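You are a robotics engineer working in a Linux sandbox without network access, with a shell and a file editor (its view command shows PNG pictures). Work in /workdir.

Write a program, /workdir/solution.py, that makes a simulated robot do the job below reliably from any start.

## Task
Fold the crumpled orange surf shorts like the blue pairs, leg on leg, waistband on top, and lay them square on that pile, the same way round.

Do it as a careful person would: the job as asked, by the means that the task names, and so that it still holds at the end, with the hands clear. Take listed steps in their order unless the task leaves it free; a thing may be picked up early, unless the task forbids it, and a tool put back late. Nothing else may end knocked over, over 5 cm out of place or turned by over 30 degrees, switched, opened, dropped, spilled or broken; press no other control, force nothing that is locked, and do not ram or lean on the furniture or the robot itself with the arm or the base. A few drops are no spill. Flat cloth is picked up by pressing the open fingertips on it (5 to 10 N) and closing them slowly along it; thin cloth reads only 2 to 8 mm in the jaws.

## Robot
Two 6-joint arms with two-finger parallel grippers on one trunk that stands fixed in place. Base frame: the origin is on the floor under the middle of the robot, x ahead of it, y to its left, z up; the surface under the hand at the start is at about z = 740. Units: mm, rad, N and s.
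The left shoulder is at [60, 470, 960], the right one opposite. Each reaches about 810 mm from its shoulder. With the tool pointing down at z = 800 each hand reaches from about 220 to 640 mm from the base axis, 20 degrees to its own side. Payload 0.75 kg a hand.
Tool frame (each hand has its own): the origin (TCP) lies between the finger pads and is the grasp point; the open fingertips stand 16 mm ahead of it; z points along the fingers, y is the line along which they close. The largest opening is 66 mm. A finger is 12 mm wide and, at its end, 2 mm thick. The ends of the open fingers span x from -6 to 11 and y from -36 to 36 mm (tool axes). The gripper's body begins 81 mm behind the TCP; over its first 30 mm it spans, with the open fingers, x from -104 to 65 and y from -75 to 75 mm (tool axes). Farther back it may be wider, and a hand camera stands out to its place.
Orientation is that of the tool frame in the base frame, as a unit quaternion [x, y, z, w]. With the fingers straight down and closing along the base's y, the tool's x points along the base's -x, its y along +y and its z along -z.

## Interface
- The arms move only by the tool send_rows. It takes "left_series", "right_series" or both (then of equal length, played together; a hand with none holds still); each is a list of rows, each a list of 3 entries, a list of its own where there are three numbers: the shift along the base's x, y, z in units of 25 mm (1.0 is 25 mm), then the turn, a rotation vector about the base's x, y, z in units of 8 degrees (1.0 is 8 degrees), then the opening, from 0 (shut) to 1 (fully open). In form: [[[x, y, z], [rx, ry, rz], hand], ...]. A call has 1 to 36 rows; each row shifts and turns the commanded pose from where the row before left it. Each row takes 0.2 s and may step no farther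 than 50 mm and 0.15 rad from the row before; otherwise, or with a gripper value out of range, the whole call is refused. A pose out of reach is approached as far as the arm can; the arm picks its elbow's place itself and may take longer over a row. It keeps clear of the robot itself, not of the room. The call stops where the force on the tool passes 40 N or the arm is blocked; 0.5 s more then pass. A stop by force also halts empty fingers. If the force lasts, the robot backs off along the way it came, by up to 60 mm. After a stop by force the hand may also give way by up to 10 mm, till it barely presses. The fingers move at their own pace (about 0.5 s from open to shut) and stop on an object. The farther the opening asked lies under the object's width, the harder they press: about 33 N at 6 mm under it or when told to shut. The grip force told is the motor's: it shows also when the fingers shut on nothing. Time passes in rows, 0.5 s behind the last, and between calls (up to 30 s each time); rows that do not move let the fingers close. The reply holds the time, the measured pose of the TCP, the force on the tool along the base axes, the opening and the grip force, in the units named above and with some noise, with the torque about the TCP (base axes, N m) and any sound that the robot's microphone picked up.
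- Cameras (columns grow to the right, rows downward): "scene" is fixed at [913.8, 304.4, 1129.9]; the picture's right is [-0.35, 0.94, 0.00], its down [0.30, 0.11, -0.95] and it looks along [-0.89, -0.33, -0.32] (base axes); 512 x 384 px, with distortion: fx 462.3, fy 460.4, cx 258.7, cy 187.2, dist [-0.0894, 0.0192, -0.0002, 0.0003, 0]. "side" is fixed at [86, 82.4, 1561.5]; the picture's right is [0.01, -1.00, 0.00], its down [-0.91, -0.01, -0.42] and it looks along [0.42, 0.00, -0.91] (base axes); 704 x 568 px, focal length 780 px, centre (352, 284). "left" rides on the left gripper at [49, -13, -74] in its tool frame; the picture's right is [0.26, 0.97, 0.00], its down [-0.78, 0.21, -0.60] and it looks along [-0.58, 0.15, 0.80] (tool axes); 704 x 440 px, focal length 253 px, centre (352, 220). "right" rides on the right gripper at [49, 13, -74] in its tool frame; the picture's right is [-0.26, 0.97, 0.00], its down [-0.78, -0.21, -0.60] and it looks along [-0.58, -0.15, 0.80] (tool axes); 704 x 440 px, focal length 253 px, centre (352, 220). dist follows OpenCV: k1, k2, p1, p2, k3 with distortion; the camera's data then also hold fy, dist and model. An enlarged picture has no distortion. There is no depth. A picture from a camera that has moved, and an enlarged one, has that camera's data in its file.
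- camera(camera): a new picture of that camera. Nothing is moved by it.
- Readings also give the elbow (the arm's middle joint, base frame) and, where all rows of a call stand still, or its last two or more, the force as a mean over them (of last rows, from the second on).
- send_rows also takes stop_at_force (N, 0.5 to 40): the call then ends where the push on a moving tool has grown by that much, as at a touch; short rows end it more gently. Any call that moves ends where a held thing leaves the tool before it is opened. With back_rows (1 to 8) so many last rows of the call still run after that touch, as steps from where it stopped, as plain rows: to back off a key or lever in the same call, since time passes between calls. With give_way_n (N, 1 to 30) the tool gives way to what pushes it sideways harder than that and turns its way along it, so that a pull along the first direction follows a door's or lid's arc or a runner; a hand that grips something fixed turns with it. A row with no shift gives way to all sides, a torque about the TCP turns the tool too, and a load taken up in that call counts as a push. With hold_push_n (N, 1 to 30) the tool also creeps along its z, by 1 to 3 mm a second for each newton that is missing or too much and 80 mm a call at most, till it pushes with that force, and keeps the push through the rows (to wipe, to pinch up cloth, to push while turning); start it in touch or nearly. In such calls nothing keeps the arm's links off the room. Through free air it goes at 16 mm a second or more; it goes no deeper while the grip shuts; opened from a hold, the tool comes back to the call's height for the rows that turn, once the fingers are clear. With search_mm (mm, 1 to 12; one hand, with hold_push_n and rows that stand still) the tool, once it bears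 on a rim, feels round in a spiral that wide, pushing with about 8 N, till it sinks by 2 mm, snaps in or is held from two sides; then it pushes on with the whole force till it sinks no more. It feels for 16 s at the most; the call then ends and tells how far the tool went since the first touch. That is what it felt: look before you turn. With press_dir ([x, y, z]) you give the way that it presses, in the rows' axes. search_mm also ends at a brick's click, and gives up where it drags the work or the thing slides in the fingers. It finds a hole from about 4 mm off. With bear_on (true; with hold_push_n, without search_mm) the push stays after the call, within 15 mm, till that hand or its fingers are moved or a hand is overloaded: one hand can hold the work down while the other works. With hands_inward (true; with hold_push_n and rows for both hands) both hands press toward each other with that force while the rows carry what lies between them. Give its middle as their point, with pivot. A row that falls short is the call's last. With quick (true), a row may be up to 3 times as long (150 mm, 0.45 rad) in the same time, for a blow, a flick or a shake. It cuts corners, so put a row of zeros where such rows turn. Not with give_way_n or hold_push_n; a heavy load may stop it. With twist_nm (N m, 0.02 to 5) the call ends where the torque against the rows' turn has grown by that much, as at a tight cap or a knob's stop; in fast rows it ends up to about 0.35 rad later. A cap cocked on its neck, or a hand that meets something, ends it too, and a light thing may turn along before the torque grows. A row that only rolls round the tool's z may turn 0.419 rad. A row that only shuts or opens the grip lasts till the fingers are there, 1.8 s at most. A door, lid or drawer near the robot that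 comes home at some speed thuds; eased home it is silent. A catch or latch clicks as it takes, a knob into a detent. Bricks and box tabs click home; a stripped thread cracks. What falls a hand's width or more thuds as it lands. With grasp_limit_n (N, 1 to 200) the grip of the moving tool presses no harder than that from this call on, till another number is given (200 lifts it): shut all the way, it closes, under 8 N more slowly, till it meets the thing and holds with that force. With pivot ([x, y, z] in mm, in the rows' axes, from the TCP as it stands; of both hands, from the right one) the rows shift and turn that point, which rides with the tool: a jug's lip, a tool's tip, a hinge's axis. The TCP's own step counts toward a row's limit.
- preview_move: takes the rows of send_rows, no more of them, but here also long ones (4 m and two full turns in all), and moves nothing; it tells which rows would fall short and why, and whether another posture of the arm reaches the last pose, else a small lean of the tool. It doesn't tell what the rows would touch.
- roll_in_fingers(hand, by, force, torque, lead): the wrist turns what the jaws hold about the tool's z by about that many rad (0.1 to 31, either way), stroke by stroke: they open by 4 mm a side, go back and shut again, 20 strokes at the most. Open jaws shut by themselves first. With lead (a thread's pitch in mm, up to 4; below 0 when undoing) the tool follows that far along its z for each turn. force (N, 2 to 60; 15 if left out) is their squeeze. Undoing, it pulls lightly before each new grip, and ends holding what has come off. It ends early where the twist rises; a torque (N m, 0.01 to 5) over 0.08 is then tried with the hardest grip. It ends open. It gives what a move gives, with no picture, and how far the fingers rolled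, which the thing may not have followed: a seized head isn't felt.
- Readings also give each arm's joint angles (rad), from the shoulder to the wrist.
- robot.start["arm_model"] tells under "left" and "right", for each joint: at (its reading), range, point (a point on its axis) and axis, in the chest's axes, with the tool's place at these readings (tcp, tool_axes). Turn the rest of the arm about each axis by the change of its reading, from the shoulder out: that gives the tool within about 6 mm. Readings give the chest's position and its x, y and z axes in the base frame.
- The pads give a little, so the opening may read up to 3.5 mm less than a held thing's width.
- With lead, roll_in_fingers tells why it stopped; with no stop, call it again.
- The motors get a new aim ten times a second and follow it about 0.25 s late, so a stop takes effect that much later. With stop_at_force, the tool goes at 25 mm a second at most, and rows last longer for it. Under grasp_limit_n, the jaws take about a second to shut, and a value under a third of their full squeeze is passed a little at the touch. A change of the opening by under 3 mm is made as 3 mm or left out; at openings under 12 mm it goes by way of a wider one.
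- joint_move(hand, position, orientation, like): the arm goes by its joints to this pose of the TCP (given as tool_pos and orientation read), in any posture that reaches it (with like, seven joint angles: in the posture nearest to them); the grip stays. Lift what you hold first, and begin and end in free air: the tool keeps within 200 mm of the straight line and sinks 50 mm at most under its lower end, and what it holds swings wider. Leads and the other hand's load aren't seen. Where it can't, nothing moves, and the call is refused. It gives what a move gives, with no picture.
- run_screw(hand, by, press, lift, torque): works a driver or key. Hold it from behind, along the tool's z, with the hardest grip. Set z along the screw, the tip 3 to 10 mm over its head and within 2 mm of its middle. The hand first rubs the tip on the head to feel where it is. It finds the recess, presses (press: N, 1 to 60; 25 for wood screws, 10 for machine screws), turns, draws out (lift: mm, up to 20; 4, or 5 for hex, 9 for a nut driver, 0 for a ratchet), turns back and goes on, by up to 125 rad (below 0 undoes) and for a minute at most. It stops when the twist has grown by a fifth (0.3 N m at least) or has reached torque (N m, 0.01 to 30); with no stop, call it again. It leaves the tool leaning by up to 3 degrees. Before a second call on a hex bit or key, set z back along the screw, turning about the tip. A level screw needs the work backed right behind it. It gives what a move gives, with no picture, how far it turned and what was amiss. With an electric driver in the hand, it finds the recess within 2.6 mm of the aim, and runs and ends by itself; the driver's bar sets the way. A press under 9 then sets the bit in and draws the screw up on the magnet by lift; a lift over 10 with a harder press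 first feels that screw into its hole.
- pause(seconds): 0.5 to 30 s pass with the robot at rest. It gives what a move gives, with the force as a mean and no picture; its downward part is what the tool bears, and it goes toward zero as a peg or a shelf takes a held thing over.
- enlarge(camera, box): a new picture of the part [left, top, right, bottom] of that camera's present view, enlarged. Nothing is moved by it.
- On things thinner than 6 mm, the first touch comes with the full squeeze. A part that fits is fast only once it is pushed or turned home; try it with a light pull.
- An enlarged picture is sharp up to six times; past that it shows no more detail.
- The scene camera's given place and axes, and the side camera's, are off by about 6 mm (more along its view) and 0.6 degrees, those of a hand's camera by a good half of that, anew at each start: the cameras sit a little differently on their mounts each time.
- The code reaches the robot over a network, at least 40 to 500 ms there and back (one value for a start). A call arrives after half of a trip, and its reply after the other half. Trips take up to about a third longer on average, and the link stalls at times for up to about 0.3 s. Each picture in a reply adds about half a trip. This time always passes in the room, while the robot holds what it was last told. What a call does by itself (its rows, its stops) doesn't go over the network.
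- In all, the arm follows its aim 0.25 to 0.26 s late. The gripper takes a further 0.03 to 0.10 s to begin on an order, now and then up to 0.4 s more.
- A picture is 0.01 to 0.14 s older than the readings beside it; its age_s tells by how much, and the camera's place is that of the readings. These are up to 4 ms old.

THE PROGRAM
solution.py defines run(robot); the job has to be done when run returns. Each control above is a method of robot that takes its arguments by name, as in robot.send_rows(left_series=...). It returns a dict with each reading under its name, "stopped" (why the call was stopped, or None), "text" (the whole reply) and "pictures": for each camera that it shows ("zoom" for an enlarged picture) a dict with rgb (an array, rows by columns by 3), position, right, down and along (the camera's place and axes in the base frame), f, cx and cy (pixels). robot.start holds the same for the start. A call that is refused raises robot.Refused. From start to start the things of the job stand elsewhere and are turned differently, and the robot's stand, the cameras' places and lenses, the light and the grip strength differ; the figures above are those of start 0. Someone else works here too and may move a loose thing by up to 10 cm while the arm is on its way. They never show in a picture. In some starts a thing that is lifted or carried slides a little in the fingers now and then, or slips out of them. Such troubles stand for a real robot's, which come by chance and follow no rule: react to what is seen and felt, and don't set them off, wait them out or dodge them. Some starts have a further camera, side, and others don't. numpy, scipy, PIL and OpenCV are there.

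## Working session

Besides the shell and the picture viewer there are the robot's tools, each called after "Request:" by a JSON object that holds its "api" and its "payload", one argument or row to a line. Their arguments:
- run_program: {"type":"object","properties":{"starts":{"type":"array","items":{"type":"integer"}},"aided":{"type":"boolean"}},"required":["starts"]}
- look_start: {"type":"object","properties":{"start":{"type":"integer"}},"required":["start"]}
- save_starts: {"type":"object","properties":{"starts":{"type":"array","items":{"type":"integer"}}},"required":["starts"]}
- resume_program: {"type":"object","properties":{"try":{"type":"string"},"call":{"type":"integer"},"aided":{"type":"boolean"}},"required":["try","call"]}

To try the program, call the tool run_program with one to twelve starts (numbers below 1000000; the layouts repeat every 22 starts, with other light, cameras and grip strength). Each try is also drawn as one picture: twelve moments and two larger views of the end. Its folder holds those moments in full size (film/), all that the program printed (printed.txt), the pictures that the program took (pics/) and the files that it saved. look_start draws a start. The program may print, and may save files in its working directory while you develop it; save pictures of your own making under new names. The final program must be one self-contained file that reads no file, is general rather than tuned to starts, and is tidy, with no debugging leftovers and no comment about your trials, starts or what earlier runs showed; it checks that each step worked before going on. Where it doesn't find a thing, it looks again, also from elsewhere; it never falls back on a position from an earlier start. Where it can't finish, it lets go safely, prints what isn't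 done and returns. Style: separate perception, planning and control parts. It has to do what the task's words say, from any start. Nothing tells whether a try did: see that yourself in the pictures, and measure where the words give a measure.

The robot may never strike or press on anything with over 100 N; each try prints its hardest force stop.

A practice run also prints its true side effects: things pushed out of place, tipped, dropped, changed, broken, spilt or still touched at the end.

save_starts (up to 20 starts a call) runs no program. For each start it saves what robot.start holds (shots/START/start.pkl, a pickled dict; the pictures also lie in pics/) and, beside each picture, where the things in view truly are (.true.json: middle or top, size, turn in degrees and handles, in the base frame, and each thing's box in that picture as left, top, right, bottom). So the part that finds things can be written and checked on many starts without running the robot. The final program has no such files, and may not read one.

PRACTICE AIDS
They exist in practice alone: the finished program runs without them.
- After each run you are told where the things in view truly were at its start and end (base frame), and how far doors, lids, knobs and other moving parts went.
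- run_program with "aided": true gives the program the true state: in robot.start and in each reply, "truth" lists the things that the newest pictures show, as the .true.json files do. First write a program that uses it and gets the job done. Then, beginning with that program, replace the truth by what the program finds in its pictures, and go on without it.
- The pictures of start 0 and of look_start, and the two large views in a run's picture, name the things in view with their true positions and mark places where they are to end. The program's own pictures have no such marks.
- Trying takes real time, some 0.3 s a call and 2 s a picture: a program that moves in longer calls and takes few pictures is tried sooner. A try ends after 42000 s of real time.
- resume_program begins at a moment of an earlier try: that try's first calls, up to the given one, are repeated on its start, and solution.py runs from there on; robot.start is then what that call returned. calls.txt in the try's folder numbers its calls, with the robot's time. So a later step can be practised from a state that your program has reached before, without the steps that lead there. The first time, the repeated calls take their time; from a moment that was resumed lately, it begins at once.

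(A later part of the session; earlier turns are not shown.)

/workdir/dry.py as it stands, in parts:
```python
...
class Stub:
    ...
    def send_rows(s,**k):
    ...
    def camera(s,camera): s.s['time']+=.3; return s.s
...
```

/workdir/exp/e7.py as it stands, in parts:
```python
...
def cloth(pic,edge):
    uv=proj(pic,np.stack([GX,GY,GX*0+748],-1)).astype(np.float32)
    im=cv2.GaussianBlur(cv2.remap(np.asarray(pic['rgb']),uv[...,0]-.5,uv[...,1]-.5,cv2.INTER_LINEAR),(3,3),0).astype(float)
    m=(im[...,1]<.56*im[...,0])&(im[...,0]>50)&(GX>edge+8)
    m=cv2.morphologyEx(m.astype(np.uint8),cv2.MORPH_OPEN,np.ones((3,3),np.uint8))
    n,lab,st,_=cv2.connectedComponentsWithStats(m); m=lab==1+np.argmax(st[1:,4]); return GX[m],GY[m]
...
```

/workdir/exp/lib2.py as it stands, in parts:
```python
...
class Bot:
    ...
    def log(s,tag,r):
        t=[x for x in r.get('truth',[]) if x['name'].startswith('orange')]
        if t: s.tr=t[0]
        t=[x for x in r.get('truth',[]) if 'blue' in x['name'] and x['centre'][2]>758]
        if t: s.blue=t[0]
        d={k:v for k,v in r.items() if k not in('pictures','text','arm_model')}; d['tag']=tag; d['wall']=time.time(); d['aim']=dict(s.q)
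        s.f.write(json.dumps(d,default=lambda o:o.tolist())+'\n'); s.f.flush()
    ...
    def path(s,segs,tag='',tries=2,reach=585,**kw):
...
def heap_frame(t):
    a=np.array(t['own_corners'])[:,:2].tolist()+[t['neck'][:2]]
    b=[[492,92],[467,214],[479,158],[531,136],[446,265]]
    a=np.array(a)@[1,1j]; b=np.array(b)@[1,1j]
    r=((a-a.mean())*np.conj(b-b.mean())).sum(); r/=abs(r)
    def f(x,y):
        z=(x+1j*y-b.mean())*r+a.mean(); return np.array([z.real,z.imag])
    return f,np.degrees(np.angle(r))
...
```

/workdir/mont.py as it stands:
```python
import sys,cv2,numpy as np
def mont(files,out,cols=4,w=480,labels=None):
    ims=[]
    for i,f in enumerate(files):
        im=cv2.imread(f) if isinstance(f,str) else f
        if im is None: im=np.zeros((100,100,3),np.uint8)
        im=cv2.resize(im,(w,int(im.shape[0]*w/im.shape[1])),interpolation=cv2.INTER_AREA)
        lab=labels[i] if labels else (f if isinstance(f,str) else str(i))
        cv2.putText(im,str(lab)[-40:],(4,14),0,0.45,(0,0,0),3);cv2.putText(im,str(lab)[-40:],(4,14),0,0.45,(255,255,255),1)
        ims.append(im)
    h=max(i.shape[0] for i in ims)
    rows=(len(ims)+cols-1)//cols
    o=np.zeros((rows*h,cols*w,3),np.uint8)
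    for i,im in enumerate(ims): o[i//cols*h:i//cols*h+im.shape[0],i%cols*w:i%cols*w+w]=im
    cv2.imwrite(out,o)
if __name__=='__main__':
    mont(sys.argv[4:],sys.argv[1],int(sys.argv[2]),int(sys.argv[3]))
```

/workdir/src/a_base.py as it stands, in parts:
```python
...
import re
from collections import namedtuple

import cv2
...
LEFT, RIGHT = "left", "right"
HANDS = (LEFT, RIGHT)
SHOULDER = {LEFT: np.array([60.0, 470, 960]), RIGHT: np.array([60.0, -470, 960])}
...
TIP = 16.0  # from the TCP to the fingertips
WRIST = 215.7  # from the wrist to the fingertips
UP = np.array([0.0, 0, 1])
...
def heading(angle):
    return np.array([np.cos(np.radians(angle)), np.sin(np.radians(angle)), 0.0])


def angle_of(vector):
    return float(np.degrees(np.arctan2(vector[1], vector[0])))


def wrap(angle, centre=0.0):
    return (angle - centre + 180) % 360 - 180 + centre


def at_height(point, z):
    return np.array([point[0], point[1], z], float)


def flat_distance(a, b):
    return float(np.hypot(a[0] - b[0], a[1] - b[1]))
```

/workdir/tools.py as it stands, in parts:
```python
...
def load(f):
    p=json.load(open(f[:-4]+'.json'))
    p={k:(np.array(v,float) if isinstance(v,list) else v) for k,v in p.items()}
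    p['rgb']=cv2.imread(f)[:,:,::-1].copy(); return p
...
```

```bash
cd /workdir && python - <<'EOF'
s=open('src/a_base.py').read().replace("from collections import namedtuple\n","from dataclasses import dataclass, field, replace\nfrom typing import Callable\n")
open('src/a_base.py','w').write(s)
EOF
cat > src/b_perception.py <<'EOF'


# ---------------------------------------------------------------------------- perception

# The open fingertips in the left camera's picture (the right one's is its mirror image): the
# corner's usual pixel, its depth, the outline around it and a pixel that closes the outline.
FINGERTIPS = (
    ((270, 146), 92.7, [(-28, 3), (0, 0), (-1, 24), (-14, 46)], (-70, 70)),
    ((436, 187), 103.0, [(28, 20), (0, 0), (-11, 20), (-7, 42)], (60, 90)),
)


class View:
    """A hand camera's picture. shift and turn put right where the camera is said to be."""

    def __init__(self, picture, shift=np.zeros(3), turn=np.eye(3)):
        axes = np.array([picture[name] for name in ("right", "down", "along")], float)
        self.rgb = np.asarray(picture["rgb"])
        self.position = np.array(picture["position"]) + shift @ axes
        self.axes = axes @ turn.T
        self.focal = picture["f"]
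        self.centre = np.array([picture["cx"], picture["cy"]]) - 0.5

    def pixels(self, points):
        local = (np.asarray(points) - self.position) @ self.axes.T
        return self.centre + self.focal * local[..., :2] / np.maximum(local[..., 2:], 1)

    def points(self, pixels, z):
        """Where the rays through these pixels meet the level z."""
        rays = np.c_[(pixels - self.centre) / self.focal, np.ones(len(pixels))] @ self.axes
        return self.position + rays * (z - self.position[2]) / np.minimum(rays[:, 2:], -0.05)

    def turn_onto(self, seen, true):
        """The turn of the camera that brings the points as seen onto their true places."""
        rays = [np.asarray(points) - self.position for points in (true, seen)]
        rays = [ray / np.linalg.norm(ray, axis=1, keepdims=True) for ray in rays]
        return Rotation.align_vectors(*rays)[0].as_matrix()


def mount_shift(hand, pictures):
    """How far a hand's camera sits off its mount, in its own axes, told by the fingertips."""
    light = np.log(np.max([np.asarray(p["rgb"]).max(axis=2) for p in pictures], axis=0) + 25.0)
    light = light.astype(np.float32)[:, ::1 if hand == LEFT else -1]
    focal, centre = pictures[0]["f"], np.array([pictures[0]["cx"], pictures[0]["cy"]])
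    rows, sides = [], []
    for (u, v), depth, line, closing in FINGERTIPS:
        inside, band = np.zeros((2, 121, 121), np.uint8)
        cv2.fillPoly(inside, [np.array(line + [closing]) + 60], 1)
        cv2.polylines(band, [np.array(line) + 60], False, 1, 6)
        bright, dark = band * (1 - inside), band * inside
        kernel = (bright / bright.sum() - dark / dark.sum()).astype(np.float32)
        score = cv2.matchTemplate(light[v - 88:v + 89, u - 88:u + 89].copy(), kernel, cv2.TM_CCORR)
        offset = np.array(np.unravel_index(score.argmax(), score.shape))[::-1] - 28
        slope = ((u, v) + offset - centre) / focal
        rows += [[1, 0, -slope[0]], [0, 1, -slope[1]]]
        sides += list(-offset * depth / focal)
    shift = np.linalg.lstsq(np.array(rows), np.array(sides), rcond=None)[0]
    return shift * [1 if hand == LEFT else -1, 1, 1]


def channels(rgb):
    return np.moveaxis(cv2.GaussianBlur(rgb, (3, 3), 0).astype(np.float32) + 1, 2, 0)


def orange(rgb):
    """Pixels much redder than the wood; sunlit cloth, whose red is clipped, looks paler."""
    red, green, blue = channels(rgb)
    ratio = green / red
    wood = ratio[(ratio > 0.62) & (ratio < 0.95) & (red > 80) & (blue < 0.9 * green)]
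    limit = 0.77 * (np.median(wood) if wood.size > 1000 else 0.75)
    return (ratio < limit + 0.1 * np.clip((red - 240) / 15, 0, 1)) & (red > 75)


def blue(rgb):
    red, green, blue_ = channels(rgb)
    return (blue_ > 1.45 * red) & (blue_ > 1.15 * green) & (blue_ > 45)


def outline(view, colour, around, radius):
    """The outline, at the height of `around`, of the patch of that colour that lies there."""
    mask = cv2.morphologyEx(colour(view.rgb).astype(np.uint8), cv2.MORPH_OPEN, np.ones((3, 3)))
    labels = cv2.connectedComponents(mask, connectivity=4)[1]
    grid = np.mgrid[-1:1:41j, -1:1:41j, 0:0:1j].reshape(3, -1).T
    u, v = view.pixels(around + radius * grid[np.linalg.norm(grid, axis=1) < 1]).astype(int).T
    within = (u >= 0) & (u < mask.shape[1]) & (v >= 0) & (v < mask.shape[0])
    votes = np.bincount(labels[v[within], u[within]], minlength=2)[1:]
    if votes.max() < 15:
        return None
    patch = (labels == 1 + votes.argmax()).astype(np.uint8)
    rim = max(cv2.findContours(patch, cv2.RETR_EXTERNAL, cv2.CHAIN_APPROX_NONE)[0], key=len)
    return view.points(rim[:, 0].astype(float), around[2])


def rim_near(view, colour, around, radius):
    """The part of that outline within the radius, or None."""
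    rim = outline(view, colour, around, radius)
    if rim is None:
        return None
    rim = rim[np.linalg.norm(rim - around, axis=1) < radius]
    return rim if len(rim) > 15 else None


def corner(rim, first, second):
    """Where the outline's tangents that face these two headings meet."""
    normals = np.array([heading(first)[:2], heading(second)[:2]])
    return at_height(np.linalg.solve(normals, (rim[:, :2] @ normals.T).max(axis=0)), rim[0, 2])


def farthest(rim, angle):
    return rim[np.argmax(rim @ heading(angle))]


def area(rim):
    return cv2.contourArea(rim[:, :2].astype(np.float32))


@dataclass(frozen=True)
class Landmark:
    """A corner of a coloured thing: the headings that its two sides face, and its height."""

    colour: Callable
    faces: tuple
    z: float

    def on(self, rim, turn):
        return corner(rim, self.faces[0] + turn, self.faces[1] + turn)

    def overall(self, view, around, radius, turn):
        rim = outline(view, self.colour, at_height(around, self.z), radius)
        return None if rim is None else self.on(rim, turn)

    def close_up(self, view, guess, turn):
        """The corner near the guess; the search follows it a little way."""
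        for _ in range(3):
            rim = rim_near(view, self.colour, at_height(guess, self.z), 70)
            if rim is None:
                return None
            guess = self.on(rim, turn)
        return guess


WAIST_TIP = Landmark(orange, (60, 120), 768)
HEM_TIPS = Landmark(orange, (160, 210), 764)
PILE_NEAR = Landmark(blue, (90, 180), 764)
PILE_FAR = Landmark(blue, (0, 90), 770)


@dataclass(frozen=True)
class Heap:
    """The crumpled shorts: the waistband points to the left and the hems to the robot."""

    waist: np.ndarray
    hems: np.ndarray

    @property
    def turn(self):
        return angle_of(self.waist - self.hems) - 53


def find_heap(view, around):
    rims = [outline(view, orange, at_height(around, mark.z), 200) for mark in (WAIST_TIP, HEM_TIPS)]
    if any(rim is None for rim in rims) or not 30e3 < area(rims[0]) < 110e3:
        return None
    turn = 0.0
    for _ in range(4):
        heap = Heap(WAIST_TIP.on(rims[0], turn), HEM_TIPS.on(rims[1], turn))
        turn = heap.turn
    return heap


@dataclass(frozen=True)
class Pile:
    """The pile by the two ends of its left edge, the leg-on-leg fold."""

    near: np.ndarray
    far: np.ndarray

    @property
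    def turn(self):
        return angle_of(self.far - self.near)

    @property
    def length(self):
        return flat_distance(self.near, self.far)

    def place(self, along, across, z):
        """The point that far along the left edge and that far to the right of it."""
        return at_height(self.near + along * heading(self.turn) + across * heading(self.turn - 90), z)

    def measure(self, points):
        return (points - self.near) @ np.array([heading(self.turn), heading(self.turn - 90)]).T


def find_pile(view, around):
    rims = [outline(view, blue, at_height(around, mark.z), 220) for mark in (PILE_NEAR, PILE_FAR)]
    if any(rim is None for rim in rims) or area(rims[0]) < 35e3:
        return None
    turn = 0.0
    for _ in range(4):
        pile = Pile(PILE_NEAR.on(rims[0], turn), PILE_FAR.on(rims[1], turn))
        turn = pile.turn
    return pile
EOF
cat > src/c_planning.py <<'EOF'


# ------------------------------------------------------------------------------ planning

STRETCH = 590.0  # how far an arm is stretched at the most; 605 is its end


@dataclass(frozen=True)
class Pose:
    """A hand's fingertips. At yaw 0 the fingers close along y. They lean from straight down
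    by `out` away from the shoulder and by `across` to the left of that."""

    hand: str
    tip: np.ndarray
    yaw: float
    out: float = 0.0
    across: float = 0.0
    opening: float = 1.0

    @property
    def bearing(self):
        return angle_of(self.tip - SHOULDER[self.hand])

    @property
    def axes(self):
        lean = self.out * heading(self.bearing - 90) + self.across * heading(self.bearing)
        turn = Rotation.from_rotvec(np.radians(lean)) * Rotation.from_rotvec(np.radians(self.yaw * UP))
        return turn.as_matrix() * [-1, 1, -1]

    def but(self, **changes):
        return replace(self, **changes)

    def moved(self, shift, **changes):
        return replace(self, tip=self.tip + shift, **changes)

    def leaning(self, toward, by):
        out, across, _ = by * heading(toward - self.bearing)
        return self.but(out=out, across=across)

    def pointing_at(self, point):
        way = point - self.tip
        return self.leaning(angle_of(way), np.degrees(np.arctan2(np.hypot(*way[:2]), -way[2])))

    def stretch(self, out):
        """The wrist's distance from the shoulder; low down, the shoulder's stop adds to it."""
        x, y, z = self.tip - SHOULDER[self.hand]
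        lean = np.radians(np.hypot(out, self.across))
        per_degree = np.radians(1) * np.sinc(lean / np.pi) * WRIST
        r = np.hypot(np.hypot(x, y) - per_degree * out, per_degree * self.across)
        z = z + WRIST * np.cos(lean)
        return np.maximum(np.hypot(r, z), np.where(z < 60, np.hypot(r - 302.3, z - 46.8) + 296, 0))

    def in_reach(self, limit=STRETCH):
        """This pose, leaning out no more than the arm needs to get there."""
        if self.stretch(self.out) <= limit:
            return self
        outs = np.arange(self.out, 125, 0.25)
        stretches = self.stretch(outs)
        return self.but(out=outs[np.argmax(stretches <= max(limit, stretches.min() + 2))])

    def reachable(self, limit=STRETCH):
        return self.stretch(np.arange(self.out, 125)).min() <= limit

    def level(self):
        """This pose with both fingertips at one height; the yaw gives way to the reach."""
        off = wrap(2 * (self.yaw - self.bearing)) / 2
        for give in np.linspace(0, off, 12):
            for lean in range(0, 53, 2):
                pose = self.but(yaw=self.yaw - give).leaning(self.bearing + off - give, lean)
                if pose.stretch(pose.out) <= STRETCH:
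                    return pose
        return pose

    def toward(self, other, share):
        names = ("tip", "yaw", "out", "across", "opening")
        return self.but(**{name: (1 - share) * getattr(self, name) + share * getattr(other, name)
                           for name in names})


def pose_from_reading(reading, last):
    """The pose that the hand reads; the yaw's count of turns and the opening are from `last`."""
    axes = Rotation.from_quat(reading[last.hand + "_orientation"]).as_matrix()
    tip = np.array(reading[last.hand + "_tool_pos"]) + TIP * axes[:, 2]
    pose = last.but(tip=tip, yaw=0.0).pointing_at(tip + axes[:, 2])
    x, y, _ = pose.axes.T @ axes[:, 0]
    return pose.but(yaw=wrap(-np.degrees(np.arctan2(y, x)), last.yaw))


def row_between(start, end):
    a, b = start.axes, end.axes
    shift = end.tip - start.tip - TIP * (b[:, 2] - a[:, 2])
    turn = np.degrees(Rotation.from_matrix(b @ a.T).as_rotvec())
    return [(shift / 25).tolist(), (turn / 8).tolist(), float(np.clip(end.opening, 0, 1))]


def steps_between(starts, ends, count, pace):
    """At least `count` steps for each hand, none longer than `pace` plain rows."""
    while True:
        steps = {hand: [] for hand in starts}
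        longest = 0.0
        for hand, last in starts.items():
            limit = max(STRETCH, last.stretch(last.out), ends[hand].stretch(ends[hand].out)) + 0.01
            for i in range(1, count + 1):
                pose = starts[hand].toward(ends[hand], i / count).in_reach(limit)
                row = row_between(last, pose)
                longest = max(longest, np.linalg.norm(row[0]) / 1.98, np.linalg.norm(row[1]) / 1.06)
                steps[hand].append((pose, row))
                last = pose
        if longest <= pace:
            return steps
        count = max(count + 1, int(count * longest / pace))


@dataclass
class Grasp:
    """Where the fingers start to close, the way in to there, and how the hand shifts as they
    close. `correct` makes a better grasp from a close view, or None if it shows no cloth."""

    pose: Pose
    way_in: np.ndarray
    rake: np.ndarray = field(default_factory=lambda: np.zeros(3))
    correct: Callable = None

    def hover(self, height):
        return self.pose.moved(-self.way_in / abs(self.way_in[2]) * height).in_reach()

    def closing(self, share, rise=0.0):
        return self.pose.moved(self.rake * share + rise * UP, opening=self.pose.opening * (1 - share))


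def slanted(pose):
    """A way in along the fingers and a little sideways, which keeps the cloth in view."""
    return pose.axes[:, 2] + 0.3 * pose.axes[:, 0] - 0.3 * UP


def both_hands(middle, across, distance, left, right, tilt=0.0):
    """The two hands `distance` apart; `across` is the heading from the right to the left one."""
    half = distance / 2 * (heading(across) * np.cos(np.radians(tilt)) + UP * np.sin(np.radians(tilt)))
    return left.but(tip=middle + half, opening=0), right.but(tip=middle - half, opening=0)
EOF
cat > src/d_control.py <<'EOF'


# ------------------------------------------------------------------------------- control


class Arms:
    """Moves the hands through poses and keeps track of where they are commanded to be."""

    def __init__(self, robot):
        self.robot = robot
        self.reading = robot.start
        self.aim = {hand: pose_from_reading(robot.start, Pose(hand, UP, 0.0)) for hand in HANDS}
        self.mount = {hand: np.zeros(3) for hand in HANDS}

    def opening(self, hand):
        return self.reading[hand + "_opening"]

    def tip(self, hand):
        return pose_from_reading(self.reading, self.aim[hand]).tip

    def picture(self, hand):
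        return self.robot.camera(camera=hand)["pictures"][hand]

    def look(self, hand, turn=np.eye(3)):
        return View(self.picture(hand), self.mount[hand], turn)

    def move(self, *legs, quick=False):
        """Each leg is a least number of rows and the poses at its end. False if it was stopped."""
        legs = list(legs)
        for _ in range(len(legs) + 2):
            steps, owners = self._plan(legs, 2 if quick else 1)
            ended = self._play(steps, quick)
            if ended is None:
                return True
            stop = self.reading["stopped"]
            if stop and "left the tool" not in stop:
                return False
            legs = legs[owners[ended] + (not stop):]
            if not legs:
                return True
        return False

    def _plan(self, legs, pace):
        now = {pose.hand: self.aim[pose.hand] for leg in legs for pose in leg[1:]}
        steps, owners = {hand: [] for hand in now}, []
        for number, (count, *poses) in enumerate(legs):
            ends = {**now, **{pose.hand: pose.in_reach(STRETCH + 6) for pose in poses}}
            for hand, more in steps_between(now, ends, count, pace).items():
                steps[hand] += more
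            owners += [number] * len(more)
            now = {hand: steps[hand][-1][0] for hand in now}
        return steps, owners

    def _play(self, steps, quick):
        """Sends the steps; returns the one at which the robot ended early, or None."""
        for first in range(0, len(next(iter(steps.values()))), 36):
            part = {hand: some[first:first + 36] for hand, some in steps.items()}
            series = {hand + "_series": [row for _, row in some] for hand, some in part.items()}
            self.reading = self.robot.send_rows(quick=quick, **series)
            notes = [str(note) for name, note in self.reading.items()
                     if note and (name == "stopped" or "out of reach" in name)]
            if notes:
                number = re.search(r"row (\d+)", " ".join(notes))
                row = min([int(number.group(1)) if number else 1] + [len(s) for s in part.values()]) - 1
                for hand, some in part.items():
                    self.aim[hand] = pose_from_reading(self.reading, some[row][0])
                return first + row
            self.aim.update({hand: some[-1][0] for hand, some in part.items()})
        return None

    def close_in(self, grasps, heights=(95, 42)):
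        """Comes down to the grasps in stages and corrects them by what the hands' cameras see."""
        safe = [g.hover(heights[0] + 50) for g in grasps]
        self.move((1, *safe), (1, *[g.hover(heights[0]) for g in grasps]), quick=True)
        stage = 0
        for _ in range(5):
            better = [g.correct(self.look(g.pose.hand)) for g in grasps]
            if any(g is None for g in better):
                return None
            change = max(flat_distance(a.pose.tip, b.pose.tip) for a, b in zip(grasps, better))
            grasps = better
            if stage == 1 and change < 12:
                return grasps
            stage = 0 if change > 50 else 1
            self.move((1, *[g.hover(heights[stage] + 45) for g in grasps]),
                      (2, *[g.hover(heights[stage]) for g in grasps]))
        return None

    def pinch(self, grasps):
        """From a hover: down, and slowly shut. What the arms trail by is made up for."""
        grasps = [replace(g, pose=g.pose.moved(np.clip(
            self.aim[g.pose.hand].tip - self.tip(g.pose.hand), -8, 8) * [1, 1, 0])) for g in grasps]
        shutting = [(0.25, 2), (0.5, 0), (0.75, 2), (1, 0), (1, 2), (1, 6)]
        return self.move((2, *[g.hover(12) for g in grasps]), (2, *[g.pose for g in grasps]),
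                         *[(1, *[g.closing(*stage) for g in grasps]) for stage in shutting])
EOF
cat > tmp/t6.py <<'EOF'
import sys; sys.path.insert(0,'.'); sys.path.insert(0,'exp')
exec(''.join(open('src/'+f).read() for f in('a_base.py','b_perception.py')))
import tools,glob,json,pickle
from lib2 import heap_frame
np.set_printoptions(suppress=True,precision=1,linewidth=200)
ims=[];labs=[];W=[];Hm=[]
for s in [0,3,7,11,12,13,14,15,16,17,19,21]:
    R=f'runs/011_start{s}'; D=[json.loads(l) for l in open(R+'/log.jsonl')]
    t=[x for x in D[0]['truth'] if x['name'].startswith('orange')][0]; f,a=heap_frame(t); o=f(0,0); M=np.array([f(1,0)-o,f(0,1)-o]); H=lambda p:M@(p[:2]-o)
    out=[]
    for h,mark,g,A in(('left',WAIST_TIP,(426,276),W),('right',HEM_TIPS,(285,90),Hm)):
        P=[tools.load(x) for x in sorted(glob.glob(R+f'/pics/*{h}.png'))[:3]]; sh=mount_shift(h,P[:2]); out.append(sh)
        for p in P[1:]:
            v=View(p,sh); c=mark.close_up(v,f(*g)+[20,-20],a); out+=[H(c)]; 
        A.append(out[-2]); v=View(P[1],sh)
        im=v.rgb[:,:,::-1].copy(); 
        for u in v.pixels(outline(v,orange,at_height(f(*g),mark.z),70)).astype(int): im[min(u[1],439),min(u[0],703)]=(0,255,0)
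        cv2.circle(im,tuple(v.pixels(mark.close_up(v,f(*g),a)).astype(int)),4,(255,0,0),2); ims.append(im[:220,170:550]); labs.append(s)
    print(s,*out)
print(np.mean(W,0),np.std(W,0),np.mean(Hm,0),np.std(Hm,0))
tools.mont(ims,'tmp/m2.png',6,300,labs)
EOF
python tmp/t6.py
```

```text
0 [-2.5  2.2  4.4] [429.4 281.5] [426.1 278.9] [ 1.  -2.9 -3.1] [280.   74.5] [280.9  73.7]
3 [-1.7  0.4 -1.7] [429.4 280.5] [422.7 278.2] [ 1.  -0.2 -4.4] [272.   91.8] [270.4  87.1]
7 [3.3 1.2 2.9] [424.7 280.4] [420.9 281.5] [ 2.4 -1.6 -2.5] [287.8  84.6] [280.7  86. ]
11 [ 1.9 -1.6  0.6] [432.1 274.1] [421.  276.2] [ 1.  -0.1  3. ] [278.1  82.7] [275.1  81.1]
12 [ 2.6 -1.6  3. ] [427.6 271. ] [417.1 273.6] [-2.4 -1.6 -1.7] [286.5  88.2] [279.1  90.3]
13 [ 0.4 -0.6  1.1] [422.8 292.1] [421.2 282. ] [0.  0.9 1.1] [273.4  80.9] [272.6  79.7]
14 [-3.8  0.5 -4. ] [425.6 283.7] [423.9 279.7] [2.1 3.6 1. ] [273.4  83. ] [265.8  74.5]
15 [-4.  -0.9  8.4] [424.8 282.9] [424.6 283.5] [ 3.  -0.1  3.9] [286.9  86.4] [281.7  86.1]
16 [ 0.8  2.5 -0.1] [427.5 274. ] [424.6 274. ] [ 0.6 -3.  -1.6] [285.1  82.7] [278.4  83.1]
17 [-2.5 -0.1  2.3] [433.3 278.7] [426.2 274. ] [-1.8 -0.6 -3.5] [280.3  79.5] [277.2  80.1]
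19 [ 3.6  0.6 -6.4] [429.1 280.7] [425.4 278.3] [ 0.5  0.5 -6. ] [263.8  89.9] [262.9  96.4]
21 [-0.1  4.9 -5.7] [425.8 277.6] [417.1 279.3] [-4.1  0.6 -0.2] [275.6  90.5] [266.1  87.6]
[427.7 279.8] [3.  5.2] [278.6  84.6] [7.  4.9]
```

View /workdir/tmp/m2.png

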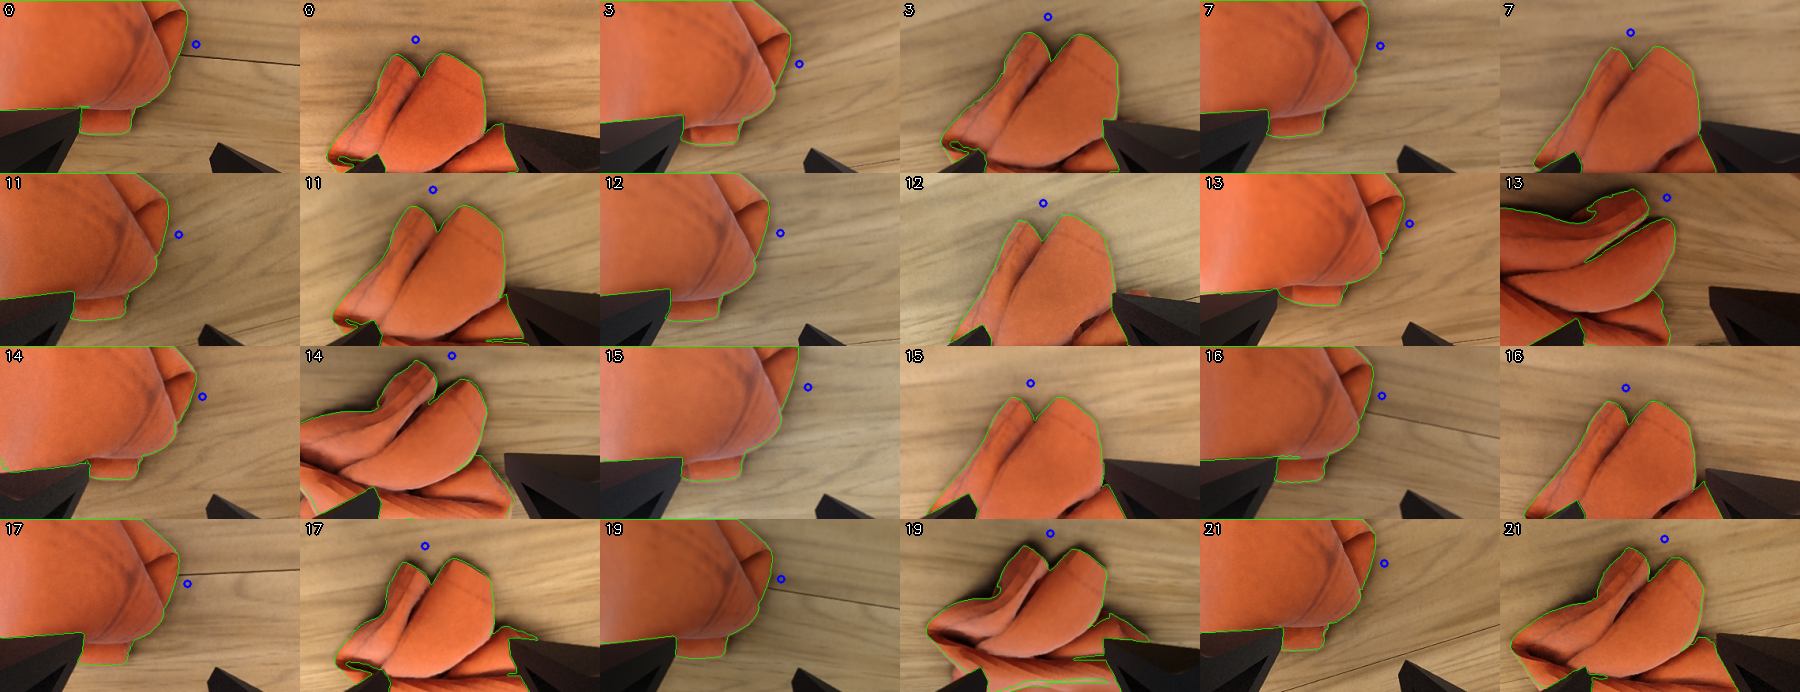

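```bash
cd /workdir && for z in 748 753 758; do sed "s/^ims=\[\];labs/HEM_TIPS=Landmark(orange,(160,210),$z); WAIST_TIP=Landmark(orange,(60,120),$z+12)\nims=[];labs/" tmp/t6.py > tmp/t7.py; echo $z; python tmp/t7.py | tail -13 | awk -F']' '{print $2 $3 $5 $6}' | tr -s ' ' | tr '\n' '|'; echo; done
```

```text
748
 [429.9 283.2 [428.4 280.8 [283.8 73.7 [288.1 72.7| [430.4 282.5 [425.7 280.5 [274.9 93.1 [276.7 88.4| [425.2 281.6 [423.3 283.3 [288.2 83.9 [284.3 86.3| [433.1 275.3 [424.2 277.8 [281.6 83. [282. 81.7| [428.5 272.3 [419.8 275.2 [286.8 88.3 [282.7 91.9| [423.4 294.3 [424. 284.5 [278. 94.4 [285.9 78.1| [426.3 285.7 [426.6 282.1 [280.7 90.8 [278.1 88.5| [425.2 285.1 [427. 286.1 [287.8 86.1 [285.6 86. | [428.2 275.3 [426.9 275.4 [286.3 81.9 [283.2 82.9| [434.4 280.3 [429. 275.4 [287.4 80.3 [289. 81.4| [430.1 282. [428.2 279.7 [275.6 96.6 [286.6 114.8| [426.3 279. [419.4 281.4 [282.3 97.4 [277.1 100.6| [3.2 5.5 [282.8 87.5|
753
 [429.6 282.2 [426.9 279.6 [282.6 73.9 [285.9 73. | [429.8 281.3 [423.8 279. [274. 92.7 [274.8 88. | [424.9 280.9 [421.8 282.2 [288.1 84.1 [283.1 86.2| [432.5 274.5 [422.2 276.8 [280.5 82.9 [279.8 81.5| [428. 271.5 [418.1 274.2 [286.7 88.3 [281.6 91.4| [423.1 292.9 [422.2 282.9 [276.6 90.2 [282.5 71.5| [425.9 284.5 [424.9 280.6 [278.4 88.3 [274.3 84.1| [425. 283.7 [425.5 284.5 [287.5 86.2 [284.4 86. | [427.7 274.5 [425.5 274.5 [285.9 82.2 [281.7 83. | [433.7 279.3 [427.2 274.5 [285.2 80. [285.3 81. | [429.5 281.2 [426.4 278.8 [271.9 94.5 [279.2 109.1| [426. 278.1 [418. 280.1 [280.2 95.2 [273.7 96.5| [3.1 5.4 [281.5 86.5|
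758
 [429.3 281.1 [425.5 278.5 [281.4 74.2 [283.6 73.3| [429.1 280. [422. 277.6 [273.1 92.3 [272.8 87.6| [424.6 280.1 [420.3 281.1 [287.9 84.3 [282. 86.1| [431.9 273.8 [420.4 275.8 [279.4 82.8 [277.7 81.3| [427.4 270.7 [416.4 273.2 [286.6 88.2 [280.4 90.9| [422.7 291.5 [420.5 281.3 [275.1 86. [279.2 64.9| [425.5 283.2 [423.2 279.1 [276.2 85.9 [270.4 79.8| [424.8 282.4 [423.9 282.8 [287.2 86.3 [283.2 86. | [427.3 273.7 [424. 273.6 [285.6 82.4 [280.2 83. | [433. 278.3 [425.5 273.6 [283. 79.8 [281.6 80.6| [428.9 280.3 [424.6 277.9 [268.2 92.4 [271.8 103.3| [425.7 277.3 [416.6 278.8 [278.1 93.1 [270.2 92.4| [2.9 5.2 [280.2 85.6|
```

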